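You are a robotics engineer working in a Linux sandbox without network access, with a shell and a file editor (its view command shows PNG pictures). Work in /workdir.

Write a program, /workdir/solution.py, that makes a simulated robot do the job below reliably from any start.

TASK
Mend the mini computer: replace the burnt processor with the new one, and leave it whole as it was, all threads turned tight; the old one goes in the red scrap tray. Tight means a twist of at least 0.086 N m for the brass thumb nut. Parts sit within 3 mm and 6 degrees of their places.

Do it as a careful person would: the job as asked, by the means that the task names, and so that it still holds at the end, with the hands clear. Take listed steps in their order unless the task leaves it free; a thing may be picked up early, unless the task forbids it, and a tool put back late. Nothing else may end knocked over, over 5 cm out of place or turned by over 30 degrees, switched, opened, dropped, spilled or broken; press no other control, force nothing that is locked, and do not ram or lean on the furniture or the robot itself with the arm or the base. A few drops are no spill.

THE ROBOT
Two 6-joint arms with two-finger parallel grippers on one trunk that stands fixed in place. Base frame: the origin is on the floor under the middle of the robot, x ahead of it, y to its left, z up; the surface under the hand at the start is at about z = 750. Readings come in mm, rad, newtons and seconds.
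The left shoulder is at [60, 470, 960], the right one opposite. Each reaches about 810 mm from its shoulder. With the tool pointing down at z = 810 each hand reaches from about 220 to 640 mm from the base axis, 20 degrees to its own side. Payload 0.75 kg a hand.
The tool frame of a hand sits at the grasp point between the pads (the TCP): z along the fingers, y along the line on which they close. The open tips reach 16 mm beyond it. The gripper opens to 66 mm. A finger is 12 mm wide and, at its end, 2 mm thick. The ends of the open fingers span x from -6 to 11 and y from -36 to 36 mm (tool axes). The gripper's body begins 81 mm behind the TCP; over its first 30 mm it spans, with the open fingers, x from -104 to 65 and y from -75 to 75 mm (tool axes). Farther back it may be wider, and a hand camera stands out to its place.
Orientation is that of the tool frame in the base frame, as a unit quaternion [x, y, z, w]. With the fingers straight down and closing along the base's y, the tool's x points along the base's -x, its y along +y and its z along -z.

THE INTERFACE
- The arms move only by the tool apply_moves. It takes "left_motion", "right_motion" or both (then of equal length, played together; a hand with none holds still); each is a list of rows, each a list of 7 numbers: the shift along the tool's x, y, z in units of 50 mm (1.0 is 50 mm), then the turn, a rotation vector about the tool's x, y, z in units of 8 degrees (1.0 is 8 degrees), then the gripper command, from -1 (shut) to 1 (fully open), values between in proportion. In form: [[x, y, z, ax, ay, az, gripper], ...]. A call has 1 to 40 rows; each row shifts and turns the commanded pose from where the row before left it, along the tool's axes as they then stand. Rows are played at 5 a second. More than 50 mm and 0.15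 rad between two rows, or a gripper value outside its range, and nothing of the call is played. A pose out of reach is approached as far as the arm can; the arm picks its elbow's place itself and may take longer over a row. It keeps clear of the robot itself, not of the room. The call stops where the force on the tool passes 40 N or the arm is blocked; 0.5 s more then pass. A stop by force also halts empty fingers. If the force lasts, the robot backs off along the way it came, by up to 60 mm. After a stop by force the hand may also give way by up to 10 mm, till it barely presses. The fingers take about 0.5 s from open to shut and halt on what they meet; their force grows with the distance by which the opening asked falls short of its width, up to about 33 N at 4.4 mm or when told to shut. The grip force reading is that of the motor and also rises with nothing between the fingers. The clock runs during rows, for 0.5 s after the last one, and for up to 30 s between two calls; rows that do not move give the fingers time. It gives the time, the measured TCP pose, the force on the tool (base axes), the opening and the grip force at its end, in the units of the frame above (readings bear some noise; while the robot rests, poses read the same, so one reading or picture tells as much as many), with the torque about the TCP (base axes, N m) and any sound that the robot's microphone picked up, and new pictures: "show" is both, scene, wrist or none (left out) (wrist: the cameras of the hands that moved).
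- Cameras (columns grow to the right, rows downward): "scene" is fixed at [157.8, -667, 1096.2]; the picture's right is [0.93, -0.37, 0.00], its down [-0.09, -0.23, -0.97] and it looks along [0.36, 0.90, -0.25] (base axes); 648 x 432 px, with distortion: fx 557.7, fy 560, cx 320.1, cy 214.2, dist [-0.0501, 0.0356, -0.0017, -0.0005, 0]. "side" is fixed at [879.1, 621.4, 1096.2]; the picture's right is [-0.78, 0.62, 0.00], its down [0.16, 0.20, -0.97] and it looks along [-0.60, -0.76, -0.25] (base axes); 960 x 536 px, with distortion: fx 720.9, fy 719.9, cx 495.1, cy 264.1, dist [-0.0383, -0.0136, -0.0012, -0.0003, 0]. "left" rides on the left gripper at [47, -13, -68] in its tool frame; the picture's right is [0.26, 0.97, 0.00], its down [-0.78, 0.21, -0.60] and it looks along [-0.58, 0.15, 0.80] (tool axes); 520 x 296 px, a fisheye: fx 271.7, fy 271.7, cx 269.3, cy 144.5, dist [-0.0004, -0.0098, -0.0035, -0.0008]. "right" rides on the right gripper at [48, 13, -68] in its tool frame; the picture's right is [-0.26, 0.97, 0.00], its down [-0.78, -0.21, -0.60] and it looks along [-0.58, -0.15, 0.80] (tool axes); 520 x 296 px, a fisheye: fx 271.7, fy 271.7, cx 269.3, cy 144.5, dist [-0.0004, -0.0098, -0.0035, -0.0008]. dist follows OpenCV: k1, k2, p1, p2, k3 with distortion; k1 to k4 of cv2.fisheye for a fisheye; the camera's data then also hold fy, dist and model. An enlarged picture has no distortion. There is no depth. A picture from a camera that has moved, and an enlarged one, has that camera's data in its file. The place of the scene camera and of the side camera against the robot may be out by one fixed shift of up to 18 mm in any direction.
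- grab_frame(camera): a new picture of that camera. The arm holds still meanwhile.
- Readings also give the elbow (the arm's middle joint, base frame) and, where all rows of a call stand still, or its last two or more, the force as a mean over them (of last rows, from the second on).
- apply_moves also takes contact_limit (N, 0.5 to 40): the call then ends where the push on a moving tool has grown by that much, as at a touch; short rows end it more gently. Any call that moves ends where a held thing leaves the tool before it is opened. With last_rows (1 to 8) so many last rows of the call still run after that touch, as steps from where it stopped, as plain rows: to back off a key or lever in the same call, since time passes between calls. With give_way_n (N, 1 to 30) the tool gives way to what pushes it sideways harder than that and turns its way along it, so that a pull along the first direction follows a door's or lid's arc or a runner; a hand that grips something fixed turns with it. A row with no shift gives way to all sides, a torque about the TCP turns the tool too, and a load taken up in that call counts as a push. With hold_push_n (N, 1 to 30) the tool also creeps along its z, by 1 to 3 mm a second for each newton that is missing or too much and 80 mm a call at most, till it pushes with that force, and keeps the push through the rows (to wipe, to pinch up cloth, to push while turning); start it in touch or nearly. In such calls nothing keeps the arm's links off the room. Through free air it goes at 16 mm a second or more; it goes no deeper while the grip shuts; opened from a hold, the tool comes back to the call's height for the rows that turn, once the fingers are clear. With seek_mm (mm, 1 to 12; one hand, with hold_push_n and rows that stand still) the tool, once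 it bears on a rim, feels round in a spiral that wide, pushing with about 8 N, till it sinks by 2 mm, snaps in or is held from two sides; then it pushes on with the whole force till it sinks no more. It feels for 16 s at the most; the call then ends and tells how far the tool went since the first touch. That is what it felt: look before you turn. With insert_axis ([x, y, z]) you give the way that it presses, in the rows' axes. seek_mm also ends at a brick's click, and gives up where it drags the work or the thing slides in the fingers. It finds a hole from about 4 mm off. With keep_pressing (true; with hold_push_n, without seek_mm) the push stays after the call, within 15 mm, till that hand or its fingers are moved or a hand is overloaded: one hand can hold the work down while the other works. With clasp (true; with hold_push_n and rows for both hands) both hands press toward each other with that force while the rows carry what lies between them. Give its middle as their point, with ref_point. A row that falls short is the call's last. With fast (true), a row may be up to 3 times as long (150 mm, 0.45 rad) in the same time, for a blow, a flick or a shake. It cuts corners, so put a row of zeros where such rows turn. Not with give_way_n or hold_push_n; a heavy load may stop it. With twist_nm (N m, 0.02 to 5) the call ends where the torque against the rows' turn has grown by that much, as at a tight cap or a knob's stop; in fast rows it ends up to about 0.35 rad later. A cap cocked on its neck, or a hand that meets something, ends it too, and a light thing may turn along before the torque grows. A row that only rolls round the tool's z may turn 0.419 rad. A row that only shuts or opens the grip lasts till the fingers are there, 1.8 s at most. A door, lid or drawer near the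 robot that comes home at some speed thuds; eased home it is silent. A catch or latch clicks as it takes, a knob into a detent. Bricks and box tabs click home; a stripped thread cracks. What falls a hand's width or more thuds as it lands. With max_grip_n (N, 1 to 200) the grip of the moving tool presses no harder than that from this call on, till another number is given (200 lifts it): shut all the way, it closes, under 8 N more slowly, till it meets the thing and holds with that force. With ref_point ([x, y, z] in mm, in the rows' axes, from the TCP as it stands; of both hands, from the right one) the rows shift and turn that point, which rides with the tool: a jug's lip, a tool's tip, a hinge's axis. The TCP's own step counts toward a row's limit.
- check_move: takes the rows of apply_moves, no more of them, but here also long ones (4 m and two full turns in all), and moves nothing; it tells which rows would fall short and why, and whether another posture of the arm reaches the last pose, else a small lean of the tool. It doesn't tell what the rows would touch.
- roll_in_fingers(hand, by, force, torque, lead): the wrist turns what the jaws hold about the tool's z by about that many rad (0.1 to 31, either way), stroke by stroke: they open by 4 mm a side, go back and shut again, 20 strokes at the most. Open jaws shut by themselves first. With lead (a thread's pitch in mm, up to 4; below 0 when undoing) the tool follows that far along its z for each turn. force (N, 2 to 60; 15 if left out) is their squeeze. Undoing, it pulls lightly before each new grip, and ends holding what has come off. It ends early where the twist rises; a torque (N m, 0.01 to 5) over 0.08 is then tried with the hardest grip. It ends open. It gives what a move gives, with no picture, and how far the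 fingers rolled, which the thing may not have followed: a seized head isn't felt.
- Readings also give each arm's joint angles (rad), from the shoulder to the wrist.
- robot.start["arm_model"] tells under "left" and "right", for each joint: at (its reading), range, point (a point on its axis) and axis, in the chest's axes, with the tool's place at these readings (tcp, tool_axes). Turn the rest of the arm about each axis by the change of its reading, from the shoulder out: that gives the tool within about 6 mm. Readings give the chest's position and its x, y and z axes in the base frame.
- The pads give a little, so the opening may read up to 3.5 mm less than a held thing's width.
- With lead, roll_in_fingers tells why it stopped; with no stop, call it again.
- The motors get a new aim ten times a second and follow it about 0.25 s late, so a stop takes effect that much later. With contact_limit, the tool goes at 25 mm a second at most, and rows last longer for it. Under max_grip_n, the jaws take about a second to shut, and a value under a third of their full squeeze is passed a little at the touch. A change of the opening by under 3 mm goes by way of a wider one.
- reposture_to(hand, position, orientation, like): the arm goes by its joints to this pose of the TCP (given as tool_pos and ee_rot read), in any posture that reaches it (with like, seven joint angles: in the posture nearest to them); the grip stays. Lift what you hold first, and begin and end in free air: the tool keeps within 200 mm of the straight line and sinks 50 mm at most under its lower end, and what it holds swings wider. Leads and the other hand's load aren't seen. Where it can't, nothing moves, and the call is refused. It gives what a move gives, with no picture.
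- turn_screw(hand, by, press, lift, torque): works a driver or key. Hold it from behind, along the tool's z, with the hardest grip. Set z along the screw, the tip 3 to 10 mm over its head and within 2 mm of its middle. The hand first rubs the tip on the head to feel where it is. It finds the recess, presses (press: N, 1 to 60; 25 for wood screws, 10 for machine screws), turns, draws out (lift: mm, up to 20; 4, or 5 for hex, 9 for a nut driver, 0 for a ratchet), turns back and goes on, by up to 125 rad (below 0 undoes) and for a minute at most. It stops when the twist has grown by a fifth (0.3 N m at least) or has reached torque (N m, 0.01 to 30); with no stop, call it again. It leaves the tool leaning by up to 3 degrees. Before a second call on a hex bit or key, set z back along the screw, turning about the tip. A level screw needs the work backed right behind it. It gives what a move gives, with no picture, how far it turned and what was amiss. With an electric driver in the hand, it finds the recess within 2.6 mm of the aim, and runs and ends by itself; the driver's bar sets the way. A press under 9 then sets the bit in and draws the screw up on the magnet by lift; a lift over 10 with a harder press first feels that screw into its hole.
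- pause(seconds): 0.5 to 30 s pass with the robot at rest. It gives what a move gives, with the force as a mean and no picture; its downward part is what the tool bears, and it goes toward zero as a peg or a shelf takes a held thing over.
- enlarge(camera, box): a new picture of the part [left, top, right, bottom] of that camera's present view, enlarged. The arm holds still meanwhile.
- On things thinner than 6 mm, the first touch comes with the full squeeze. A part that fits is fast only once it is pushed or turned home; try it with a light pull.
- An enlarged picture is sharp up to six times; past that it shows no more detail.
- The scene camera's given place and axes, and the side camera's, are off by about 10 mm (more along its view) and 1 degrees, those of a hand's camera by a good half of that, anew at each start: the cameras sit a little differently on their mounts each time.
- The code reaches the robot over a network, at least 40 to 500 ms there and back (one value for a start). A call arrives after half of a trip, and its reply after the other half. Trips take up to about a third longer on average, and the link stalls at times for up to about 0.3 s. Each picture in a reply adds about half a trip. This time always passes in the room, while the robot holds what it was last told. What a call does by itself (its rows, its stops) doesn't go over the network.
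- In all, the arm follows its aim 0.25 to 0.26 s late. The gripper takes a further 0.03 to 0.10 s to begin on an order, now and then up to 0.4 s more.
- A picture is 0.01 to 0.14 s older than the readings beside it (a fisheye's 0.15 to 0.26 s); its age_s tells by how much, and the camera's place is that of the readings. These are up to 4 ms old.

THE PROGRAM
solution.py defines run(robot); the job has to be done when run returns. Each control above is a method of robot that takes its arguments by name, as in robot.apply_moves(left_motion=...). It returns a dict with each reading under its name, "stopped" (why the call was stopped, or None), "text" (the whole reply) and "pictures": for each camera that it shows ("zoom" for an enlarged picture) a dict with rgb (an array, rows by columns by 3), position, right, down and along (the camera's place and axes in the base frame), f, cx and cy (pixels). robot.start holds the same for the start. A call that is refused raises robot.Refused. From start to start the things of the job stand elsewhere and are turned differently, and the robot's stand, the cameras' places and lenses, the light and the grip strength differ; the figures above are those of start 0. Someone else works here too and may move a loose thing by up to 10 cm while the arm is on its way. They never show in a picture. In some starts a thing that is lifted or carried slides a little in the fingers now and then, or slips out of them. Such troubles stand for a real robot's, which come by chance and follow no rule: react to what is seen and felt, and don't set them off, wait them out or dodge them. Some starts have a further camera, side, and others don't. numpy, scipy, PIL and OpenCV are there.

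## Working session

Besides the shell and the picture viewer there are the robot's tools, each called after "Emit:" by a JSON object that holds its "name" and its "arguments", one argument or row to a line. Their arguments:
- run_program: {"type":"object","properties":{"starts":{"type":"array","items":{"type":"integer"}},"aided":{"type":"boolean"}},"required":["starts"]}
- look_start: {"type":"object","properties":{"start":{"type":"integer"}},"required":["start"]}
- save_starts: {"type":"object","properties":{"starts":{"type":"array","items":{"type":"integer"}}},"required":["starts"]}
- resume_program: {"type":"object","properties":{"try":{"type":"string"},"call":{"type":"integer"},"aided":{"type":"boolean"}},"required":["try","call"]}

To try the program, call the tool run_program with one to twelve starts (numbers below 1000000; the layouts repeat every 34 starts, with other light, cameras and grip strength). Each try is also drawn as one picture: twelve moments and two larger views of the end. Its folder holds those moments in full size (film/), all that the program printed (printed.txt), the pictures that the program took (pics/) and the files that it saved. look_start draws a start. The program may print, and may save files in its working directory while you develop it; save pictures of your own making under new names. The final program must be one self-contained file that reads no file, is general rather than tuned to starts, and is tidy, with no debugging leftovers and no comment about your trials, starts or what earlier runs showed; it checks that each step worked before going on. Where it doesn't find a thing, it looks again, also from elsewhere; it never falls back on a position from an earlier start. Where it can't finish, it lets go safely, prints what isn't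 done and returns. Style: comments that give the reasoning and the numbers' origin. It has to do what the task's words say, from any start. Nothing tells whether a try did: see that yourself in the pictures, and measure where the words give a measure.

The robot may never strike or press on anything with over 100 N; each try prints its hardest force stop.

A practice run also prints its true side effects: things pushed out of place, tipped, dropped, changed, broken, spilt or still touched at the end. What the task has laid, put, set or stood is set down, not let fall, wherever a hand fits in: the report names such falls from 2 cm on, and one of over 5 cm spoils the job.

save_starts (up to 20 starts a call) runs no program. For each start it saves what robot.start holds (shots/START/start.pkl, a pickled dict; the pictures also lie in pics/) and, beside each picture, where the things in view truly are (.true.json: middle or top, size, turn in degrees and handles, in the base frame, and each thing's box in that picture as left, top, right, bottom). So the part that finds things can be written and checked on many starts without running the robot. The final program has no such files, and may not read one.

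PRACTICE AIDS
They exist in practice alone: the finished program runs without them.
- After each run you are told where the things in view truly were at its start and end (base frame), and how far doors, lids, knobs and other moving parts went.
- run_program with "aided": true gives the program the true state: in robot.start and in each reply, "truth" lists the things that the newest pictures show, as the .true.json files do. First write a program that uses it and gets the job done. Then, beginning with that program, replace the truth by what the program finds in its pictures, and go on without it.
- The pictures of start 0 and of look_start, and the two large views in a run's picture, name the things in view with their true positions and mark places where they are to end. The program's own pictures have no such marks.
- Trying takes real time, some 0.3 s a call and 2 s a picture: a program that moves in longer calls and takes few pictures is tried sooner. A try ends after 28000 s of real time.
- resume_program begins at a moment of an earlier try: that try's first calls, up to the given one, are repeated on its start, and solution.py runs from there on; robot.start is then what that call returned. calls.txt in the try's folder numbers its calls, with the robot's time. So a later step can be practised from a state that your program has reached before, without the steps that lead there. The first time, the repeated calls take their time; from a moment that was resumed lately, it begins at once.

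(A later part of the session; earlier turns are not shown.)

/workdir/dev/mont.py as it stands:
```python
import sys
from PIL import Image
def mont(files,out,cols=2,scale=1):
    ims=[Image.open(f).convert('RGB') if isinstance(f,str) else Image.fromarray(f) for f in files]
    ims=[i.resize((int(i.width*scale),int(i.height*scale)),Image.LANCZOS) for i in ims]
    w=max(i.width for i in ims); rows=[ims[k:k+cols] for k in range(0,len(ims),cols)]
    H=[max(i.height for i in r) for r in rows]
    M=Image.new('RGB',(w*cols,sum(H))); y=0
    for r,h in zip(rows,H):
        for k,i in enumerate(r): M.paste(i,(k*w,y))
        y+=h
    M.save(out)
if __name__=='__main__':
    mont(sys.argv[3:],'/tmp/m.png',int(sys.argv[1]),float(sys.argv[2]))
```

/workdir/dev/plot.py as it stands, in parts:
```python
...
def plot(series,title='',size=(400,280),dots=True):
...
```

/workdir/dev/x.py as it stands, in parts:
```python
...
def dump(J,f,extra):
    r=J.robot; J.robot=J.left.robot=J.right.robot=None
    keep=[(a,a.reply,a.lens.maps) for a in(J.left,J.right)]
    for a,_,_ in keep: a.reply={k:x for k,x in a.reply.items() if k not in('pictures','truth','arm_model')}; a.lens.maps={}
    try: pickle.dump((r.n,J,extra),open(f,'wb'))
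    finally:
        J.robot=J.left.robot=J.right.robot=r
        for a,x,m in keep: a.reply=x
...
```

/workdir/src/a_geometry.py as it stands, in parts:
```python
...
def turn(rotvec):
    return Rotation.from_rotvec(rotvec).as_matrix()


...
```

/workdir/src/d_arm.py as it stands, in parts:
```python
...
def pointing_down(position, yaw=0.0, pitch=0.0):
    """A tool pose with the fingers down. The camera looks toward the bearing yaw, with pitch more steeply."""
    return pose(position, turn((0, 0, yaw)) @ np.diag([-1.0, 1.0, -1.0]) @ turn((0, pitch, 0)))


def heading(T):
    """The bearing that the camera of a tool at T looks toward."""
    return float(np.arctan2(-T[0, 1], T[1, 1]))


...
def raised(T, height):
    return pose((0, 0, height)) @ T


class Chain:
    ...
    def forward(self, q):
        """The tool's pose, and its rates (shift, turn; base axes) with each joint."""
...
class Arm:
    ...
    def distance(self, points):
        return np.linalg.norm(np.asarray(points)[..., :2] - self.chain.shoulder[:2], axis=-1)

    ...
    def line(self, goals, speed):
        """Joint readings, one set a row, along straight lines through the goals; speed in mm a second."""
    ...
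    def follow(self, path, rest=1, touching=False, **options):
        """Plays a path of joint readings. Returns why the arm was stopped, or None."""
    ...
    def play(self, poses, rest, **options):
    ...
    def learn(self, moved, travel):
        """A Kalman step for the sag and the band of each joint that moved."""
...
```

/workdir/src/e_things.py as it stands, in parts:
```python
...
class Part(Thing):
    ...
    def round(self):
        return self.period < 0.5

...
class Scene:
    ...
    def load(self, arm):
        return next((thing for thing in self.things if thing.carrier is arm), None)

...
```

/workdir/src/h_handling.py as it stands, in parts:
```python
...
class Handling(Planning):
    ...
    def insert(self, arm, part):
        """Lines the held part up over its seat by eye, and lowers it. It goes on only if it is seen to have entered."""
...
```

Emit:
{"name": "run_program", "arguments": {
  "starts": [3,19],
  "aided": true
}}

```text
start 3: the program ran to its end; ended at 552 s after 327 calls; force stops 2, the hardest at 40 N; side effects: none; picture: runs/025_start3/film.png
truly, at the start (base frame, mm): opened mini computer middle [452.0, 75.0, 787.0], turned -149.0 degrees; new processor middle [406.0, 260.0, 764.0], turned -79.0 degrees; finned heat sink middle [452.0, 75.0, 786.0], turned -149.0 degrees; blue clamp bar middle [452.0, 75.0, 800.0], turned -149.0 degrees; brass thumb nut middle [492.0, 99.0, 809.0], turned -149.0 degrees; brass thumb nut middle [413.0, 51.0, 809.0], turned -149.0 degrees; fan bracket middle [452.0, 75.0, 814.0], turned -149.0 degrees; red scrap tray top [465.0, -160.0, 754.0], turned -90.0 degrees; red scrap tray middle [465.0, -160.0, 761.0], turned -90.0 degrees; kitchen scale tare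 button middle [634.0, -190.0, 769.0], slid to -0.0 (shut 0.0, open 2.0); chip rest middle [406.0, 260.0, 756.0], turned -79.0 degrees; tools drawer middle [494.0, 10.0, 587.0], slid to 0.0 (shut 0.0, open 380.0); kitchen scale middle [720.0, -135.0, 759.0], turned -90.0 degrees
truly, at the end (base frame, mm): opened mini computer middle [452.0, 75.0, 787.0], turned -149.0 degrees; new processor middle [406.0, 260.0, 764.0], turned -79.0 degrees; finned heat sink middle [452.0, 75.0, 786.0], turned -149.0 degrees; blue clamp bar middle [452.0, 75.0, 800.0], turned -149.0 degrees; brass thumb nut middle [492.0, 99.0, 809.0], turned -149.0 degrees; brass thumb nut middle [413.0, 51.0, 809.0], turned -149.0 degrees; fan bracket middle [452.0, 75.0, 814.0], turned -149.0 degrees; red scrap tray top [465.0, -160.0, 754.0], turned -90.0 degrees; red scrap tray middle [465.0, -160.0, 761.0], turned -90.0 degrees; kitchen scale tare button middle [634.0, -190.0, 769.0], slid to -0.0 (shut 0.0, open 2.0); tools drawer middle [494.0, 10.0, 587.0], slid to 0.0 (shut 0.0, open 380.0); kitchen scale middle [720.0, -135.0, 759.0], turned -90.0 degrees; microfibre cloth middle [663.0, 138.0, 753.0]; chip rest middle [406.0, 260.0, 756.0], turned -79.0 degrees; cables drawer middle [494.0, 10.0, 497.0], slid to 0.0 (shut 0.0, open 380.0)
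truly, parts that move: kitchen scale tare button slides from 0 (shut) to 2 (open) mm: -0 at the start, -0 to -0 on the way, -0 at the end; tools drawer slides from 0 (shut) to 380 (open) mm: 0 at the start, 0 to 0 on the way, 0 at the end; cables drawer slides from 0 (shut) to 380 (open) mm: 0 at the start, 0 to 0 on the way, 0 at the end

start 19: the program ran to its end; ended at 540 s after 327 calls; force stops 0; side effects: none; picture: runs/025_start19/film.png
truly, at the start (base frame, mm): opened mini computer middle [505.0, -80.0, 787.0], turned -58.0 degrees; new processor middle [492.0, 168.0, 764.0], turned -55.0 degrees; finned heat sink middle [505.0, -80.0, 786.0], turned -58.0 degrees; blue clamp bar middle [505.0, -80.0, 800.0], turned -58.0 degrees; brass thumb nut middle [480.0, -41.0, 809.0], turned -58.0 degrees; brass thumb nut middle [530.0, -119.0, 809.0], turned -58.0 degrees; fan bracket middle [505.0, -80.0, 814.0], turned -58.0 degrees; red scrap tray top [515.0, -260.0, 754.0], turned -90.0 degrees; chip rest middle [492.0, 168.0, 756.0], turned -55.0 degrees; red scrap tray middle [515.0, -260.0, 761.0], turned -90.0 degrees; kitchen scale tare button middle [684.0, -290.0, 769.0], slid to -0.0 (shut 0.0, open 2.0); microfibre cloth middle [713.0, 38.0, 753.0]
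truly, at the end (base frame, mm): opened mini computer middle [505.0, -80.0, 787.0], turned -58.0 degrees; new processor middle [492.0, 168.0, 764.0], turned -55.0 degrees; finned heat sink middle [505.0, -80.0, 786.0], turned -58.0 degrees; blue clamp bar middle [505.0, -80.0, 800.0], turned -58.0 degrees; brass thumb nut middle [480.0, -41.0, 809.0], turned -58.0 degrees; brass thumb nut middle [530.0, -119.0, 809.0], turned -58.0 degrees; fan bracket middle [505.0, -80.0, 814.0], turned -58.0 degrees; red scrap tray top [515.0, -260.0, 754.0], turned -90.0 degrees; red scrap tray middle [515.0, -260.0, 761.0], turned -90.0 degrees; chip rest middle [492.0, 168.0, 756.0], turned -55.0 degrees; tools drawer middle [544.0, -90.0, 587.0], slid to 0.0 (shut 0.0, open 380.0); microfibre cloth middle [713.0, 38.0, 753.0]; kitchen scale tare button middle [684.0, -290.0, 769.0], slid to -0.0 (shut 0.0, open 2.0); kitchen scale middle [770.0, -235.0, 759.0], turned -90.0 degrees
truly, parts that move: kitchen scale tare button slides from 0 (shut) to 2 (open) mm: -0 at the start, -0 to -0 on the way, -0 at the end; tools drawer slides from 0 (shut) to 380 (open) mm: 0 at the start, 0 to 0 on the way, 0 at the end
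```

```bash
cd /workdir; cat dev/plot.py | head -30; cat > /tmp/t.py <<'E'
import sys; sys.path.insert(0,'/workdir/dev')
from v import *
for s in (3,19):
  D=pickle.load(open(f'runs/025_start{s}/D.pkl','rb'))
  for P in sorted({d['P'] for d in D}):
    for style in range(3):
        E=[d for d in D if d['P']==P and d['style']==style]
        e=np.array([d['aim']-d['q'] for d in E])*1e3; sg=np.sign([d['aim']-d['old'] for d in E])
        tau=np.array([d['J'].T@np.r_[np.array(d['F'])/1000,d['M']] for d in E])
        out=''
        for j in range(6):
            A=np.c_[np.ones(len(E)),sg[:,j]]; c=np.linalg.lstsq(A,e[:,j],rcond=None)[0]; r=e[:,j]-A@c
            out+=' |%5.1f %4.1f ~%3.1f'%(c[0],c[1],r.std())
        creep=np.array([d['q2']-d['q'] for d in E if 'q2' in d])*1e3
        print(s,P,style,out,'creep',np.abs(creep).max(0))
    E=[d for d in D if d['P']==P]
    e=np.array([d['aim']-d['q'] for d in E])*1e3; tau=np.array([d['J'].T@np.r_[np.array(d['F'])/1000,d['M']] for d in E])
    out=''
    for j in range(6):
        A=np.c_[np.ones(len(E)),tau[:,j]]; c=np.linalg.lstsq(A,e[:,j],rcond=None)[0]; out+=' |%5.1f kp%5.0f ~%3.1f'%(c[0],-1e3/c[1],(e[:,j]-A@c).std())
    print('    tau',out)
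E
python /tmp/t.py
```

```text
import numpy as np,cv2
COL=[(255,0,0),(0,140,0),(0,0,255),(200,120,0),(160,0,160),(0,160,160),(0,0,0)]
def plot(series,title='',size=(400,280),dots=True):
    W,H=size; im=np.full((H,W,3),255,np.uint8)
    xs=np.concatenate([np.asarray(s[0],float) for s in series]); ys=np.concatenate([np.asarray(s[1],float) for s in series])
    x0,x1,y0,y1=xs.min(),xs.max()+1e-9,ys.min(),ys.max()+1e-9
    f=lambda x,y:(int(45+(x-x0)/(x1-x0)*(W-55)),int(H-20-(y-y0)/(y1-y0)*(H-40)))
    for y in np.linspace(y0,y1,5):
        cv2.line(im,f(x0,y),f(x1,y),(225,)*3); cv2.putText(im,'%.3g'%y,(0,f(x0,y)[1]+4),0,.38,(0,0,0))
    for x in np.linspace(x0,x1,5):
        cv2.line(im,f(x,y0),f(x,y1),(225,)*3); cv2.putText(im,'%.3g'%x,(f(x,y0)[0]-14,H-5),0,.38,(0,0,0))
    for k,s in enumerate(series):
        p=[f(a,b) for a,b in zip(s[0],s[1])]
        if len(s)<3: 
            for a,b in zip(p,p[1:]): cv2.line(im,a,b,COL[k%7],1,cv2.LINE_AA)
        if dots:
            for a in p: cv2.circle(im,a,2,COL[k%7],-1)
    cv2.putText(im,title,(50,14),0,.45,(0,0,0)); return im
3 (400, 300, 900) 0  |  2.4  1.8 ~2.3 | -4.1 11.8 ~3.3 | -3.2  6.3 ~4.6 |-12.0  1.9 ~2.6 |  0.5  2.2 ~3.9 |  6.8  1.4 ~3.4 creep [1. 2. 2. 0. 0. 2.]
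3 (400, 300, 900) 1  |  1.1  2.5 ~2.1 | -3.4 12.1 ~3.2 | -2.5  5.7 ~3.2 |-11.8  3.1 ~2.3 | -0.8  2.7 ~3.3 |  4.6  3.8 ~2.8 creep [2. 2. 2. 0. 0. 0.]
3 (400, 300, 900) 2  |  2.1  1.2 ~2.3 | -4.1 11.0 ~2.4 | -0.6  5.4 ~4.3 |-13.1  2.2 ~1.3 | -1.6  3.1 ~3.8 |  6.5  2.2 ~2.9 creep [0. 0. 0. 0. 2. 0.]
    tau  |  1.9 kp  295 ~2.9 | -1.6 kp  155 ~9.1 | -2.5 kp  464 ~4.9 |-12.3 kp   86 ~2.9 | -0.8 kp11676 ~4.6 |  6.2 kp  -54 ~4.0
3 (420, -60, 900) 0  |  0.6  0.7 ~3.1 | -4.0 13.7 ~9.2 |  2.7  4.2 ~13.2 |  0.0  1.4 ~3.7 | -3.2  2.2 ~8.5 | -0.6  2.3 ~3.2 creep [2. 0. 2. 0. 2. 3.]
3 (420, -60, 900) 1  |  0.4  3.3 ~2.4 | -9.4 12.0 ~10.1 |  3.7  1.1 ~9.7 |  1.5  0.9 ~3.3 | -3.8  3.4 ~8.4 |  0.4  0.4 ~7.9 creep [0. 2. 7. 2. 0. 5.]
3 (420, -60, 900) 2  | -2.7  3.4 ~3.9 |  1.5 11.1 ~15.5 | -1.3  3.9 ~8.9 | -0.3  1.1 ~4.9 | -2.0  1.2 ~8.4 |  3.7  0.9 ~8.7 creep [0. 2. 2. 2. 1. 2.]
    tau  | -0.8 kp  778 ~4.3 | -2.7 kp 1259 ~17.0 |  1.3 kp-3087 ~11.4 |  0.4 kp 1057 ~4.2 | -3.5 kp 1162 ~8.3 | -0.1 kp   19 ~5.7
3 (440, 50, 880) 0  |  1.9  2.3 ~1.6 |-12.2 16.2 ~4.1 |  5.3  3.5 ~9.2 | -5.1  1.5 ~2.1 | -5.9  2.3 ~6.5 |  0.6  1.0 ~2.3 creep [0. 2. 2. 1. 4. 0.]
3 (440, 50, 880) 1  |  0.7  2.3 ~1.5 |-18.2 15.0 ~3.2 | 17.6  0.8 ~6.1 | -5.0  2.0 ~2.1 |-11.9  1.7 ~5.1 | -0.2  1.8 ~2.6 creep [2. 3. 4. 0. 2. 0.]
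3 (440, 50, 880) 2  |  1.6  1.2 ~1.6 |-16.4 13.8 ~5.2 | 11.2  1.4 ~10.7 | -4.6  2.5 ~2.2 |-10.7  2.3 ~6.7 | -0.1  0.8 ~2.5 creep [2. 2. 5. 0. 2. 0.]
    tau  |  1.4 kp  320 ~2.5 |-14.8 kp 1121 ~16.0 | 11.4 kp 2455 ~10.1 | -4.9 kp  117 ~2.7 | -9.9 kp 3077 ~7.0 | -0.0 kp   93 ~2.7
19 (400, 300, 900) 0  |  0.8  1.3 ~2.2 | -0.6 11.8 ~2.4 | -5.1  6.9 ~4.0 |-12.6  1.9 ~2.3 |  2.7  1.7 ~3.9 |  8.4  1.6 ~3.5 creep [1. 2. 2. 1. 1. 0.]
19 (400, 300, 900) 1  | -0.2  2.6 ~1.6 | -2.1 11.4 ~1.7 | -3.0  6.0 ~2.2 |-11.6  2.9 ~2.2 |  2.2  2.5 ~3.1 |  6.1  2.8 ~3.2 creep [1. 2. 2. 2. 0. 1.]
19 (400, 300, 900) 2  |  0.4  1.8 ~1.5 | -1.4 11.7 ~2.1 | -3.2  5.5 ~2.6 |-13.3  2.1 ~2.5 |  2.1  3.0 ~2.6 |  9.2  2.3 ~2.3 creep [2. 2. 2. 0. 2. 0.]
    tau  |  0.3 kp  287 ~2.6 |  1.1 kp  157 ~8.7 | -4.3 kp  421 ~4.1 |-12.7 kp   84 ~3.0 |  2.3 kp41297 ~4.1 |  8.0 kp  173 ~3.9
19 (420, -60, 900) 0  |  0.3  1.5 ~1.7 |-21.4 15.7 ~5.6 | 26.3  1.2 ~10.8 | -3.7  1.9 ~1.9 |-16.8  3.1 ~7.1 |  2.5  2.4 ~2.6 creep [2. 2. 3. 1. 2. 2.]
19 (420, -60, 900) 1  |  1.1  1.7 ~1.6 |-17.5 15.7 ~3.3 | 15.6  1.6 ~5.5 | -3.8  2.7 ~2.4 |-11.8  1.5 ~3.5 |  2.6  1.2 ~3.0 creep [0. 2. 2. 0. 2. 0.]
19 (420, -60, 900) 2  |  0.4  1.5 ~1.7 |-12.5 14.4 ~5.3 | 10.2  4.9 ~9.8 | -4.3  1.7 ~2.4 | -9.4  1.6 ~6.8 |  2.0  2.0 ~2.3 creep [2. 2. 2. 0. 1. 0.]
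    tau  |  0.5 kp  451 ~2.2 |-15.9 kp  741 ~16.0 | 17.4 kp 4245 ~11.7 | -4.0 kp  114 ~2.9 |-13.0 kp 3889 ~6.9 |  2.2 kp  164 ~3.3
19 (440, 50, 880) 0  | -0.4  1.7 ~1.6 |-13.9 15.5 ~3.1 | 11.3  3.8 ~8.3 | -4.6  2.8 ~2.2 | -7.0  1.4 ~5.3 |  1.6  1.7 ~1.9 creep [0. 2. 2. 1. 0. 0.]
19 (440, 50, 880) 1  | -0.9  2.0 ~1.4 |-14.7 15.8 ~2.8 | 16.2  1.8 ~4.6 | -5.2  2.3 ~2.3 |-10.5  1.6 ~4.5 |  2.1  2.4 ~2.3 creep [0. 2. 2. 0. 2. 0.]
19 (440, 50, 880) 2  | -0.5  1.7 ~1.4 |-17.2 15.2 ~4.3 | 18.3  2.7 ~8.3 | -6.2  2.8 ~2.0 |-13.2  1.1 ~5.6 |  2.1  2.4 ~2.1 creep [2. 2. 2. 0. 2. 0.]
    tau  | -0.6 kp  503 ~2.2 |-13.6 kp  462 ~15.3 | 15.4 kp 1495 ~8.0 | -5.2 kp   98 ~3.1 |-10.4 kp20091 ~6.0 |  1.8 kp   24 ~2.8
```

```bash
cd /workdir; cat > /tmp/t.py <<'E'
import sys; sys.path.insert(0,'/workdir/dev')
from v import *
from plot import plot
ims=[]
for s in (19,):
  D=pickle.load(open(f'runs/025_start{s}/D.pkl','rb'))
  for P in sorted({d['P'] for d in D}):
        E=[d for d in D if d['P']==P]
        e=np.array([d['aim']-d['q'] for d in E])*1e3; sg=np.sign([d['aim']-d['old'] for d in E])
        band=np.array([2,12 if P[1]==300 else 15,5,2.5,2.5,2.2])
        r=e-sg*band
        X=np.array([d['J']@x/1e3 for d,x in zip(E,r)]); 
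        b=np.arctan2(P[1]-470,P[0]-60); R=turn((0,0,-b)); X=np.c_[X[:,:3]@R.T,X[:,3:]@R.T*1e3]
        print(P,'mean',X.mean(0),'sd',X.std(0),'ac',[round(np.corrcoef(X[1:,j],X[:-1,j])[0,1],2) for j in range(6)])
        print(np.corrcoef(r.T))
        ims.append(plot([(range(90),X[:,j]-X[:,j].mean()) for j in range(3)],str(P)+' radial,side,z',(650,300)))
        ims.append(plot([(np.array([d['aim'][1]-d['old'][1] for d in E])*1e3,np.array([d['q'][1]-d['q0'][1] for d in E])*1e3,0),(np.array([d['aim'][2]-d['old'][2] for d in E])*1e3,np.array([d['q'][2]-d['q0'][2] for d in E])*1e3,0)],'dq vs daim sh, el',(650,300)))
mont(ims,'/tmp/m.png',2,1)
E
python /tmp/t.py
```

```text
(400, 300, 900) mean [ 0.89  2.08  1.48 10.95 -2.58  1.59] sd [0.89 0.61 0.93 2.2  3.49 2.53] ac [np.float64(0.17), np.float64(0.15), np.float64(0.27), np.float64(0.24), np.float64(-0.0), np.float64(0.13)]
[[ 1.    0.01  0.12 -0.54 -0.08  0.63]
 [ 0.01  1.   -0.43  0.01  0.35  0.08]
 [ 0.12 -0.43  1.   -0.11 -0.62  0.16]
 [-0.54  0.01 -0.11  1.    0.11 -0.52]
 [-0.08  0.35 -0.62  0.11  1.   -0.11]
 [ 0.63  0.08  0.16 -0.52 -0.11  1.  ]]
(420, -60, 900) mean [  0.1    0.36   5.48   3.14 -12.39   1.51] sd [0.99 0.95 2.51 2.09 4.89 2.18] ac [np.float64(0.36), np.float64(0.21), np.float64(0.27), np.float64(0.16), np.float64(0.14), np.float64(0.21)]
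[[ 1.   -0.05 -0.03 -0.58  0.07  0.55]
 [-0.05  1.   -0.79 -0.14  0.73 -0.03]
 [-0.03 -0.79  1.    0.14 -0.91  0.12]
 [-0.58 -0.14  0.14  1.   -0.14 -0.48]
 [ 0.07  0.73 -0.91 -0.14  1.   -0.1 ]
 [ 0.55 -0.03  0.12 -0.48 -0.1   1.  ]]
(440, 50, 880) mean [-0.12  1.4   4.03  5.32 -9.96  1.85] sd [1.01 0.8  1.62 2.33 4.55 2.23] ac [np.float64(0.4), np.float64(0.02), np.float64(0.2), np.float64(0.23), np.float64(0.29), np.float64(-0.03)]
[[ 1.   -0.16  0.05 -0.38 -0.02  0.29]
 [-0.16  1.   -0.75  0.01  0.73 -0.11]
 [ 0.05 -0.75  1.    0.01 -0.84  0.08]
 [-0.38  0.01  0.01  1.    0.07 -0.32]
 [-0.02  0.73 -0.84  0.07  1.   -0.04]
 [ 0.29 -0.11  0.08 -0.32 -0.04  1.  ]]
```

View /tmp/m.png

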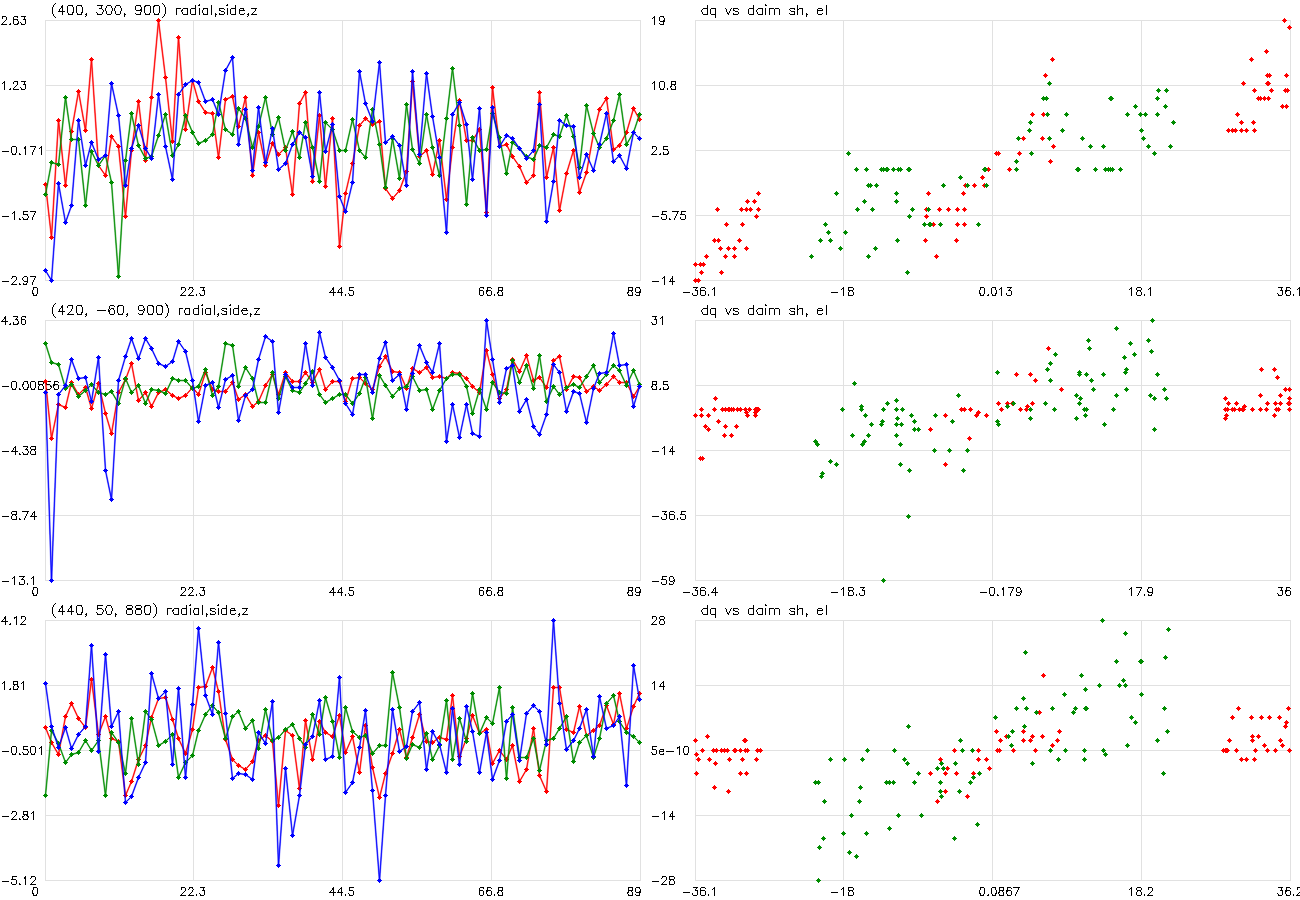

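```bash
cd /workdir; awk '/=== step 4 /,/=== step 5 /' runs/024_start0/log.txt | cut -c1-150 | grep -E "fit nut|roll -2|grip 0|##|fit comp|>" | cut -c1-130 | awk '{$1=$1};1' | head -60;  awk '/=== step 14 /,/=== step 15 /' runs/024_start0/log.txt | cut -c1-170 | tail -22; awk '/=== step 16 /,0' runs/024_start0/log.txt | cut -c1-150 | grep -v "move"
```

```text
> 146 t251 attempt take_out nut1
> 146 t251 unscrew L nut1
148 fit computer 0.90/544 [ 1.2 -0.1 0.1] [ 0. 0. -0.1] at [421.1 105.2 747.6]@-77 0.3s
148 fit nut1 0.86/126 [ 0.4 0.3 -0.4] [ 0. -0.2 0. ] SEAT [ 0.4 0.3 -0.4] tilt 0.2 yaw 0.0 0.1s
150 fit computer 0.88/482 [-0.4 -0. -1. ] [-0. 0.1 -0. ] at [421. 105.6 746.6]@-77 0.4s
150 fit nut1 0.86/125 [-0.2 -0.2 0.4] [-0.1 -0. -0. ] SEAT [0.2 0.1 0. ] tilt 0.1 yaw 0.0 0.1s
152 roll 2.70 {} -> 2.693 [0.06, 0.16, 0.05] gap 28.1
153 fit computer 0.71/459 [-0.2 -0.4 1. ] [ 0.6 -0.4 0.1] at [420.6 105.8 747.6]@-77 0.3s
153 fit nut1 0.84/133 [ 0.2 0.6 -0. ] [ 0.1 0.1 -0. ] SEAT [ 0.4 0.6 -0. ] tilt 0.2 yaw 0.0 0.1s
156 grip 0 -> 16.6 moved [0.1 0.1 0. ]
157 roll -2.70 {} -> -2.700 [-0.2, -0.21, 0.0] gap 16.7
158 grip 28 -> 27.9 moved [-0.3 0.3 -0. ]
159 roll 2.70 {} -> 2.690 [-0.15, -0.16, 0.0] gap 27.9
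160 fit computer 0.74/471 [-0.7 -0.9 -0.9] [ 0.7 -0.1 -0.4] at [419.6 106.2 746.6]@-77 0.3s
160 fit nut1 0.86/130 [-0.2 -0.4 -0.1] [-0.5 -0.4 0. ] SEAT [ 0.3 0.3 -0.2] tilt 0.7 yaw 0.0 0.1s
163 grip 0 -> 16.2 moved [-0.5 0.6 -0.8]
164 roll -2.70 {} -> -2.702 [-0.14, -0.06, -0.01] gap 16.2
165 grip 28 -> 28.4 moved [-0.5 0.6 0. ]
166 roll 2.70 {} -> 2.693 [-0.15, -0.14, 0.01] gap 28.4
167 fit computer 0.71/471 [-0.5 0.5 0.6] [ 0.8 -0.3 -0.2] at [420. 106.8 747.2]@-77 0.3s
167 fit nut1 0.87/132 [0.1 0.1 0.6] [-0.2 -0.2 -0. ] SEAT [0.3 0.4 0.5] tilt 0.3 yaw 0.0 0.1s
169 grip 0 -> 16.7 moved [-0.4 0.4 -0.6]
170 roll -2.70 {} -> -2.702 [-0.16, -0.11, -0.08] gap 16.7
171 grip 28 -> 27.9 moved [-0.5 0.6 -0. ]
172 roll 2.70 {} -> 2.697 [0.08, 0.02, 0.0] gap 27.9
173 fit computer 0.74/484 [-0.3 -0.9 0.1] [ 0.8 -0.1 -0.4] at [419.1 106.9 747.3]@-78 0.3s
173 fit nut1 0.89/142 [-0.2 -0.1 0.5] [-0.3 -0.1 0. ] SEAT [0.1 0.3 0.9] tilt 0.3 yaw 0.0 0.1s
175 grip 0 -> 16.5 moved [ 0.3 -0.3 -0.2]
176 roll -2.70 {} -> -2.700 [0.12, 0.16, -0.03] gap 16.1
177 grip 28 -> 28.0 moved [0. 0. 0.]
178 roll 2.70 {} -> 2.691 [-0.15, -0.2, 0.0] gap 28.0
179 fit computer 0.73/477 [ 0.3 0.3 -0. ] [ 0.8 -0.2 0.2] at [419.5 106.7 747.3]@-78 0.3s
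179 fit nut1 0.88/142 [0.2 0.3 1.1] [-0.1 -0. -0. ] SEAT [0.3 0.6 2. ] tilt 0.1 yaw 0.0 0.1s
182 grip 0 -> 16.7 moved [-0.3 0.3 -0. ]
183 roll -2.70 {} -> -2.695 [-0.05, -0.22, -0.08] gap 16.7
184 grip 28 -> 27.7 moved [-0.3 0.8 0. ]
185 roll 2.70 {} -> 2.691 [-0.13, -0.09, 0.02] gap 27.7
186 fit computer 0.73/468 [-0.4 0.1 -0.4] [ 0.8 -0.1 -0.1] at [419.5 107.1 746.9]@-78 0.5s
186 fit nut1 0.88/142 [-0.1 0. 0.6] [-0. -0.2 -0. ] SEAT [0.3 0.6 2.6] tilt 0.2 yaw 0.0 0.1s
189 grip 0 -> 16.2 moved [ 0.4 -0.4 0.6]
190 roll -2.70 {} -> -2.698 [0.23, 0.35, 0.04] gap 16.3
191 grip 28 -> 28.4 moved [-0.1 0.2 0.6]
192 roll 2.70 {} -> 2.693 [-0.05, -0.08, -0.01] gap 28.4
193 fit computer 0.72/478 [0.4 0.1 0.8] [ 0.9 -0.1 0.1] at [419.7 106.7 747.7]@-78 0.3s
193 fit nut1 0.87/142 [0. 0.1 0.7] [-0.1 -0.3 -0. ] SEAT [0.3 0.8 3.4] tilt 0.3 yaw 0.0 0.1s
196 grip 0 -> 16.7 moved [ 0. -0. -0.8]
197 roll -2.70 {} -> -2.695 [0.04, 0.16, -0.05] gap 16.7
198 grip 28 -> 27.9 moved [ 0.4 0.1 -0.6]
199 roll 2.70 {} -> 2.691 [0.23, 0.12, 0.01] gap 27.9
200 fit computer 0.72/481 [-0.5 -0.4 -0.1] [ 0.9 0. -0.1] at [419.2 107.1 747.6]@-78 0.3s
200 fit nut1 0.88/142 [0. 0.1 0.7] [-0. -0.4 -0. ] SEAT [0.3 0.9 4.1] tilt 0.4 yaw 0.0 0.1s
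203 grip 0 -> 16.5 moved [ 0.1 -0.1 0.5]
204 roll -2.70 {} -> -2.700 [0.25, 0.12, 0.0] gap 16.5
205 grip 28 -> 28.4 moved [-0.9 1. -0. ]
206 roll 2.70 {} -> 2.697 [0.2, 0.16, 0.0] gap 28.4
207 fit computer 0.74/502 [-0.2 0.5 0.1] [0.8 0. 0.1] at [419.7 107.4 747.7]@-78 0.4s
207 fit nut1 0.89/142 [-0.3 -0.3 -0.2] [-0.3 -0.7 -0. ] SEAT [-0. 0.6 3.9] tilt 0.7 yaw 0.0 0.2s
208 grip 0 -> 16.7 moved [-0.6 -1. 0. ]
209 roll -2.70 {} -> -2.702 [-0.22, -0.12, -0.02] gap 16.7
210 grip 28 -> 27.5 moved [-0.1 0.4 0.3]
  531 move [461.2 366.5 782.6]@-14 err [-0.1  0.   0.4] [ 0.  -0.  -0.2] F [3.7, -1.3, -8.1] gap 56.1
  532 fit fan bracket 0.83/283  [-0.4  0.  -0.7] [-0.2  0.  -0.1] hand [ -8.   0. -22.] [-0.2  0.  -0.1] 0.3s
 > 532 t908 insert L fan bracket
  533 move [418.9 100.  847. ]@-79 err [ 2.2 -1.8 -1.5] [ 0.3 -0.3  0.1] F [-10.0, 10.2, -0.1] gap 56.1
  534 fit computer 0.98/201  [-0.4  0.5 -0.2] [-0.1  0.2  0. ] at [416.7 108.2 747.8]@-79 0.6s
  534 fit fan bracket 0.82/283  [-0.  -0.  -0.1] [-0.2  0.1 -0.1] hand [ -8.   -0.  -22.1] [-0.2  0.1 -0.1] SEAT [ 2.4  2.1 18.7] tilt 0.2 yaw 0.1 0.3s
  535 move [418.5 100.2 836.9]@-79 err [ 0.3  0.4 -0.2] [0.3 0.2 0.1] F [11.7, -11.9, -3.9] gap 56.1
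  536 fit computer 0.98/262  [-0.3 -0.5 -1.2] [-0.1  0.3 -0. ] at [416.2 108.4 746.7]@-79 0.3s
  536 fit fan bracket 0.84/283  [-0.  -0.   0.1] [-0.2  0.1 -0.1] hand [ -8.  -0. -22.] [-0.2  0.2 -0.1] SEAT [-0.3  0.8 11.1] tilt 0.4 yaw 0.1 0.2s
  537 move [417.9 100.3 827.6]@-79 err [-0.6  0.4  0.2] [0.1 0.2 0.1] F [2.3, -2.2, 4.0] gap 56.1
  538 fit computer 0.98/258  [0.1 0.  0.8] [-0.1  0.3  0.1] at [416.2 108.3 747.5]@-79 0.4s
  538 fit fan bracket 0.84/268  [-0.  -0.   0.1] [-0.3 -0.1 -0.1] hand [ -8.   -0.  -21.9] [-0.3  0.1 -0.1] SEAT [-0.6 -0.6  1.5] tilt 0.2 yaw -0.0 0.2s
  ## 539 apply_moves {} ['heard: snap']
  539 move [417.9 100.2 823.4]@-79 err [0.  0.2 2.4] [ 0.2 -0.1  0. ] F [-4.0, 3.3, 4.8] gap 56.1
  540 fit computer 0.98/254  [-0.1  0.2 -0.4] [-0.1  0.2 -0. ] at [416.4 108.5 747.1]@-79 0.3s
  540 fit fan bracket 0.86/266  [ 0.  -0.1  0. ] [-0.4 -0.3 -0.2] hand [ -8.   -0.1 -21.9] [-0.4 -0.2 -0.2] SEAT [-0.1 -0.1 -0.1] tilt 0.1 yaw -0.0 0.3s
 > 540 t919 let_go L fan bracket computer
  541 grip 66 -> 66.3 moved [-0.3  0.3  0.3]
  542 move [417.6 100.7 849.1]@-79 err [-2.1  2.9 -2. ] [0.8 0.4 0.5] F [2.1, -1.5, -6.3]
  543 fit computer 0.98/359  [-0.2 -0.8 -0.3] [-0.2  0.3 -0.1] at [415.5 108.5 746.7]@-79 0.2s
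  543 fit fan bracket 0.88/290  [ 0.  -0.   0.1] [-0. -0.  0.]  SEAT [-0.  -0.1 -0.1] tilt 0.0 yaw -0.0 0.1s
=== step 15 slide the computer back call 543 t 923.6
=== step 16 put the burnt processor in the tray call 553 t 938.4
> 553 t938 attempt scrap
 > 553 t938 scrap
  > 553 t938 take L burnt processor
   555 fit burnt processor 0.86/248  [0.5 0.  0.9] [-0.3 -0.5 -0.1]  0.1s
   558 fit burnt processor 0.86/248  [-0.1  0.5 -0.6] [-0.3 -0.3  0.1]  0.2s
   562 fit burnt processor 0.76/210  [ 1.   0.1 -0.6] [ 0.  -0.9 -0.2] hand [ -1.8   0.1 -15.8] [ 0.  -0.9 -0.2] 0.2s
  > 562 t951 set_down L burnt processor hand_over
   > 562 t951 hand_over L burnt processor
   < hand_over [368.  -44.  747.6]@-74
   564 fit burnt processor 0.80/211  [-0.2 -0.   0. ] [ 0.2  0.6 -0.2] hand [ -2.   -0.  -15.8] [ 0.2 -0.4 -0.2] 0.2s
   > 566 t959 let_go L burnt processor None
    569 fit burnt processor 0.85/248  [-0.3 -0.8 -2.6] [-0.  -0.2  0.1]  0.1s
  > 569 t962 withdraw L
  > 570 t968 calibrate R 3 anchored=True
   572 fit computer 0.86/954  [-18.   -6.6   7.8] [0.3 2.2 2.5] at [460.9  69.4 753.5]@-75 1.4s
   574 fit computer 0.89/1228  [ 1.2 -1.   1.2] [-0.3  0.1  0.2] at [469.7  50.3 746.8]@-77 1.0s
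   576 fit computer 0.81/1149  [ 1.6  0.3 -1.5] [-0.6 -0.5 -0.2] at [470.6  49.6 744. ]@-77 1.0s
   578 fit computer 0.85/752  [1.  0.8 0.1] [ 0.  -0.1 -0.2] at [471.   51.1 745.7]@-78 0.9s
   580 fit computer 0.83/715  [ 0.6  0.1 -0.6] [-0.1  0.   0.1] at [470.2  51.3 745. ]@-78 1.2s
   offsets [-0.11  1.19 -1.24 -1.79  1.67  2.69] [469.9  51.8 745.7]@-78
  > 580 t991 take R burnt processor
   582 fit burnt processor 0.87/248  [ 2.  -2.9  1.1] [ 0.   0.1 -0.2]  0.2s
   585 fit burnt processor 0.86/248  [-0.2 -0.2 -0. ] [-0.1  0.3  0.1]  0.2s
   589 fit burnt processor 0.81/209  [-0.1  0.  -1. ] [-0.2  0.2  0.1] hand [ -2.7  -0.  -16. ] [   0.2    0.4 -179.9] 0.2s
  591 fit scrap tray 0.71/178  [-1.3 -1.4  1.8] [-0.3  0.4  0.1]  0.2s
  591 fit burnt processor 0.89/209  [-0.1  0.  -0.1] [-0.2  0.2  0. ] hand [ -2.6  -0.  -16.1] [   0.4    0.4 -180. ] 0.1s
  593 fit burnt processor 0.91/209  [-0.   0.1 -0.1] [-0.  0.  0.] hand [ -2.6  -0.1 -16.1] [   0.4    0.  -180. ] 0.3s
  > 595 t1012 let_go R burnt processor None
   598 fit burnt processor 0.93/248  [ 0.9 -0.   1. ] [-0.4  0.2  0.1]  0.2s
```

```bash
cd /workdir; ls runs/022_start13 | head -30; tail -45 runs/022_start13/log.txt | cut -c1-220; tail -30 runs/022_start13/calls.txt | head -30 | cut -c1-120
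```

```text
429_v.png
430_v.png
432_v.png
434_v.png
436_v.png
438_v.png
440_v.png
442_v.png
444_v.png
446_v.png
448_v.png
451_v.png
457_v.png
463_v.png
469_v.png
475_v.png
481_v.png
487_v.png
493_v.png
500_v.png
504_v.png
508_v.png
512_v.png
calls.txt
film
film.png
job_446.pkl
job_482.pkl
job_488.pkl
job_494.pkl
477 shut t 661.3 [372.83 150.08 822.34]  F [10.1, -10.6, 0.4] [0.37, 0.21, -0.02] gap 16.6 32.3
478 turned q6 -2.691 t 667.3 [370.31 150.   821.55]  F [4.6, -5.5, 0.6] [-0.08, 0.03, 0.05] gap 16.6 32.8
480 back t 672.3 [371.14 149.88 822.44]  F [7.3, -8.5, -4.5] [0.26, 0.14, -0.01] gap 28.1 0.0
481 see a thumb nut 0.80 141 [-0.04  0.06 -0.48] [ 0.42 -0.22  0.  ]
[ 0.72  0.14  2.16  0.16 -0.04  0.  ]
off [ 0.52 -0.46 20.94] 2.691
saved at 482
483 shut t 675.2 [371.74 149.27 825.07]  F [4.0, -4.6, -1.1] [0.22, 0.15, -0.1] gap 16.1 33.2
484 turned q6 -2.695 t 682.0 [372.33 149.84 825.07]  F [3.9, -4.0, -1.4] [0.28, 0.34, 0.11] gap 16.0 32.7
486 back t 687.3 [373.11 149.21 826.47]  F [0.8, -1.3, -4.6] [0.13, 0.06, -0.09] gap 28.2 0.1
487 see a thumb nut 0.85 141 [-0.27  0.08 -0.78] [-0.52 -0.01 -0.  ]
[ 0.47  0.01  1.38 -0.2   0.33 -0.  ]
off [-1.86  0.29 17.62] 2.7
saved at 488
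489 shut t 689.8 [370.84 152.81 819.98]  F [4.1, -3.1, 6.7] [0.21, 0.32, 0.01] gap 16.8 32.7
490 turned q6 -2.700 t 695.0 [369.48 151.89 819.38]  F [2.2, -4.0, 6.3] [0.11, 0.01, -0.02] gap 16.8 32.9
492 back t 700.0 [369.44 153.07 816.72]  F [-1.5, 0.5, 1.0] [0.02, -0.07, -0.03] gap 28.4 0.1
493 see a thumb nut 0.79 141 [ 0.41 -0.14 -0.09] [ 0.4  -0.17 -0.  ]
[ 0.86  0.19  1.3  -0.05 -0.07  0.  ]
off [-0.49 -0.56 21.9 ] 2.69
saved at 494
495 shut t 702.6 [370.56 151.12 824.33]  F [-1.3, 1.8, -2.5] [-0.18, -0.29, -0.02] gap 16.4 32.9
  # 496 apply_moves {'twist_nm': 0.06} ['stopped in row 14 (left hand): the torque grew by the amount asked; the commanded pose is now the measured one']
496 turned q6 -2.203 t 708.4 [370.61 151.36 824.33]  F [-2.0, 1.3, -0.5] [-0.12, -0.1, -0.08] gap 16.3 33.0
saved at 496
497 step q6 -2.225 aim -2.250 t 709.6 [370.61 151.37 824.33]  F [0.5, -0.7, -1.0] [0.13, 0.2, 0.14] gap 16.3 33.4
498 step q6 -2.274 aim -2.300 t 710.8 [370.61 151.37 824.33]  F [0.7, -1.3, 0.2] [0.01, 0.07, 0.13] gap 16.3 33.0
499 step q6 -2.321 aim -2.350 t 712.0 [370.61 151.38 824.33]  F [1.1, -1.2, 0.3] [0.0, 0.06, 0.15] gap 16.3 32.7
-86.70984386431128
501 step q6 -2.372 aim -2.400 t 713.9 [370.61 151.39 824.33]  F [1.0, -0.8, -0.9] [-0.06, 0.07, 0.15] gap 16.3 33.5
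502 step q6 -2.424 aim -2.450 t 715.1 [370.61 151.4  824.33]  F [-0.1, 0.0, -0.3] [-0.06, -0.03, 0.14] gap 16.3 33.3
503 step q6 -2.468 aim -2.500 t 716.3 [370.61 151.4  824.33]  F [0.5, -1.0, 0.8] [-0.04, 0.01, 0.17] gap 16.3 33.1
504 see the computer 0.72 236 [ 0.09 -0.33  0.05] [-0.18 -0.78  0.09]
-86.61882398589134
505 step q6 -2.515 aim -2.550 t 717.9 [370.61 151.41 824.33]  F [1.6, -0.4, 0.1] [-0.09, 0.0, 0.15] gap 16.3 32.7
506 step q6 -2.566 aim -2.600 t 719.1 [370.61 151.42 824.33]  F [0.7, -1.0, 0.4] [-0.01, 0.05, 0.18] gap 16.3 32.7
507 step q6 -2.616 aim -2.650 t 720.3 [370.61 151.42 824.33]  F [0.8, -1.1, 0.2] [-0.02, 0.06, 0.23] gap 16.3 32.8
-86.72761857640651
509 step q6 -2.660 aim -2.700 t 721.9 [370.61 151.43 824.33]  F [0.4, -0.4, -0.1] [-0.02, 0.1, 0.23] gap 16.4 33.2
510 step q6 -2.709 aim -2.750 t 723.0 [370.61 151.44 824.33]  F [1.0, -1.2, -0.3] [-0.02, 0.13, 0.26] gap 16.4 32.4
511 step q6 -2.777 aim -2.800 t 724.2 [370.62 151.44 824.33]  F [0.0, -0.4, -0.5] [-0.05, 0.01, 0.11] gap 16.4 33.2
512 see the computer 0.75 254 [0.33 0.74 0.99] [ 0.69  0.49 -0.16]
-86.88266354199469
513 step q6 -2.827 aim -2.850 t 725.9 [370.62 151.45 824.33]  F [0.3, 0.3, 4.1] [-0.12, 0.03, 0.02] gap 16.4 32.9
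514 step q6 -2.875 aim -2.900 t 727.1 [370.62 151.46 824.33]  F [-0.1, 0.0, 3.2] [-0.18, 0.02, 0.12] gap 16.4 33.1
485 683.7 s apply_moves
486 687.3 s apply_moves
487 687.4 s enlarge
488 688.8 s apply_moves
489 689.8 s apply_moves
490 695.0 s apply_moves
491 696.4 s apply_moves
492 700.0 s apply_moves
493 700.1 s enlarge
494 701.6 s apply_moves
495 702.6 s apply_moves
496 708.4 s apply_moves
497 709.6 s apply_moves
498 710.8 s apply_moves
499 712.0 s apply_moves
500 712.1 s enlarge
501 713.9 s apply_moves
502 715.1 s apply_moves
503 716.3 s apply_moves
504 716.4 s enlarge
505 717.9 s apply_moves
506 719.1 s apply_moves
507 720.3 s apply_moves
508 720.4 s enlarge
509 721.9 s apply_moves
510 723.0 s apply_moves
511 724.2 s apply_moves
512 724.3 s enlarge
513 725.9 s apply_moves
514 727.1 s apply_moves
```

```bash
cd /workdir; cat > solution.py <<'E'
import sys; sys.path.insert(0,'/workdir/dev')
from x import *
def run(robot):
    a=Arm(robot,'left'); rng=np.random.default_rng(1); D=[]
    def go(goal,policy,kind,speed=50):
        path=a.line([goal],speed); q0=a.q.copy(); aim0=a.aim.copy(); h0=a.heading.copy(); lag=a.lag.copy()
        if policy==0 or kind=='far': a.follow(path)
        else:
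            target=path[-1]; going=np.abs(target-q0)>.0007; head=np.where(going,np.sign(target-q0),a.heading)
            aim=np.where(going,target+lag[:,0]+lag[:,1]*head,a.aim)
            if policy==1: aims=[aim0+(aim-aim0)*t for t in (0,.4,.7,.9,1)]
            if policy==2:
                head=np.array([1,1,-1,1,1,1.]); aim=target+lag[:,0]+lag[:,1]*head; going[:]=True
                back=target+lag[:,0]-(lag[:,1]+np.array([4,5,10,4,6,4])*1e-3)*head
                if kind=='down': back[1]=aim0[1]
                aims=[aim0,(aim0+back)/2]+[back+(aim-back)*t for t in (0,.5,.8,1)]
            if policy==3: aims=[aim0+(aim-aim0)*t for t in (0,.3,.55,.72,.84,.92,.97,1)]
            a.aim,a.heading=aim,head
            if not a.play([a.chain.forward(x)[0] for x in aims],1): a.learn(going,np.abs(a.q-q0))
        D.append(dict(policy=policy,kind=kind,goal=goal,T=a.T,q0=q0,q=a.q.copy(),aim0=aim0,aim=a.aim.copy(),h0=h0,h=a.heading.copy(),lag=lag,target=path[-1],r=a.distance(goal[:3,3])))
    for rep in range(3):
      for policy in range(4):
        for r,b in ((420,-.2),(560,-.4)):
            P=np.array([60+r*np.cos(b),470+r*np.sin(b),850.]); G=pointing_down(P,b+rng.uniform(-1,1))
            go(raised(G,18),policy,'far',190); go(G,policy,'down')
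            for k in range(4): go(G,policy,'same')
            go(raised(G,-8),policy,'down'); go(raised(G,-8),policy,'same'); go(raised(G,20),policy,'up')
    pickle.dump(D,open('D.pkl','wb'))
E
```

```text
(no output)
```

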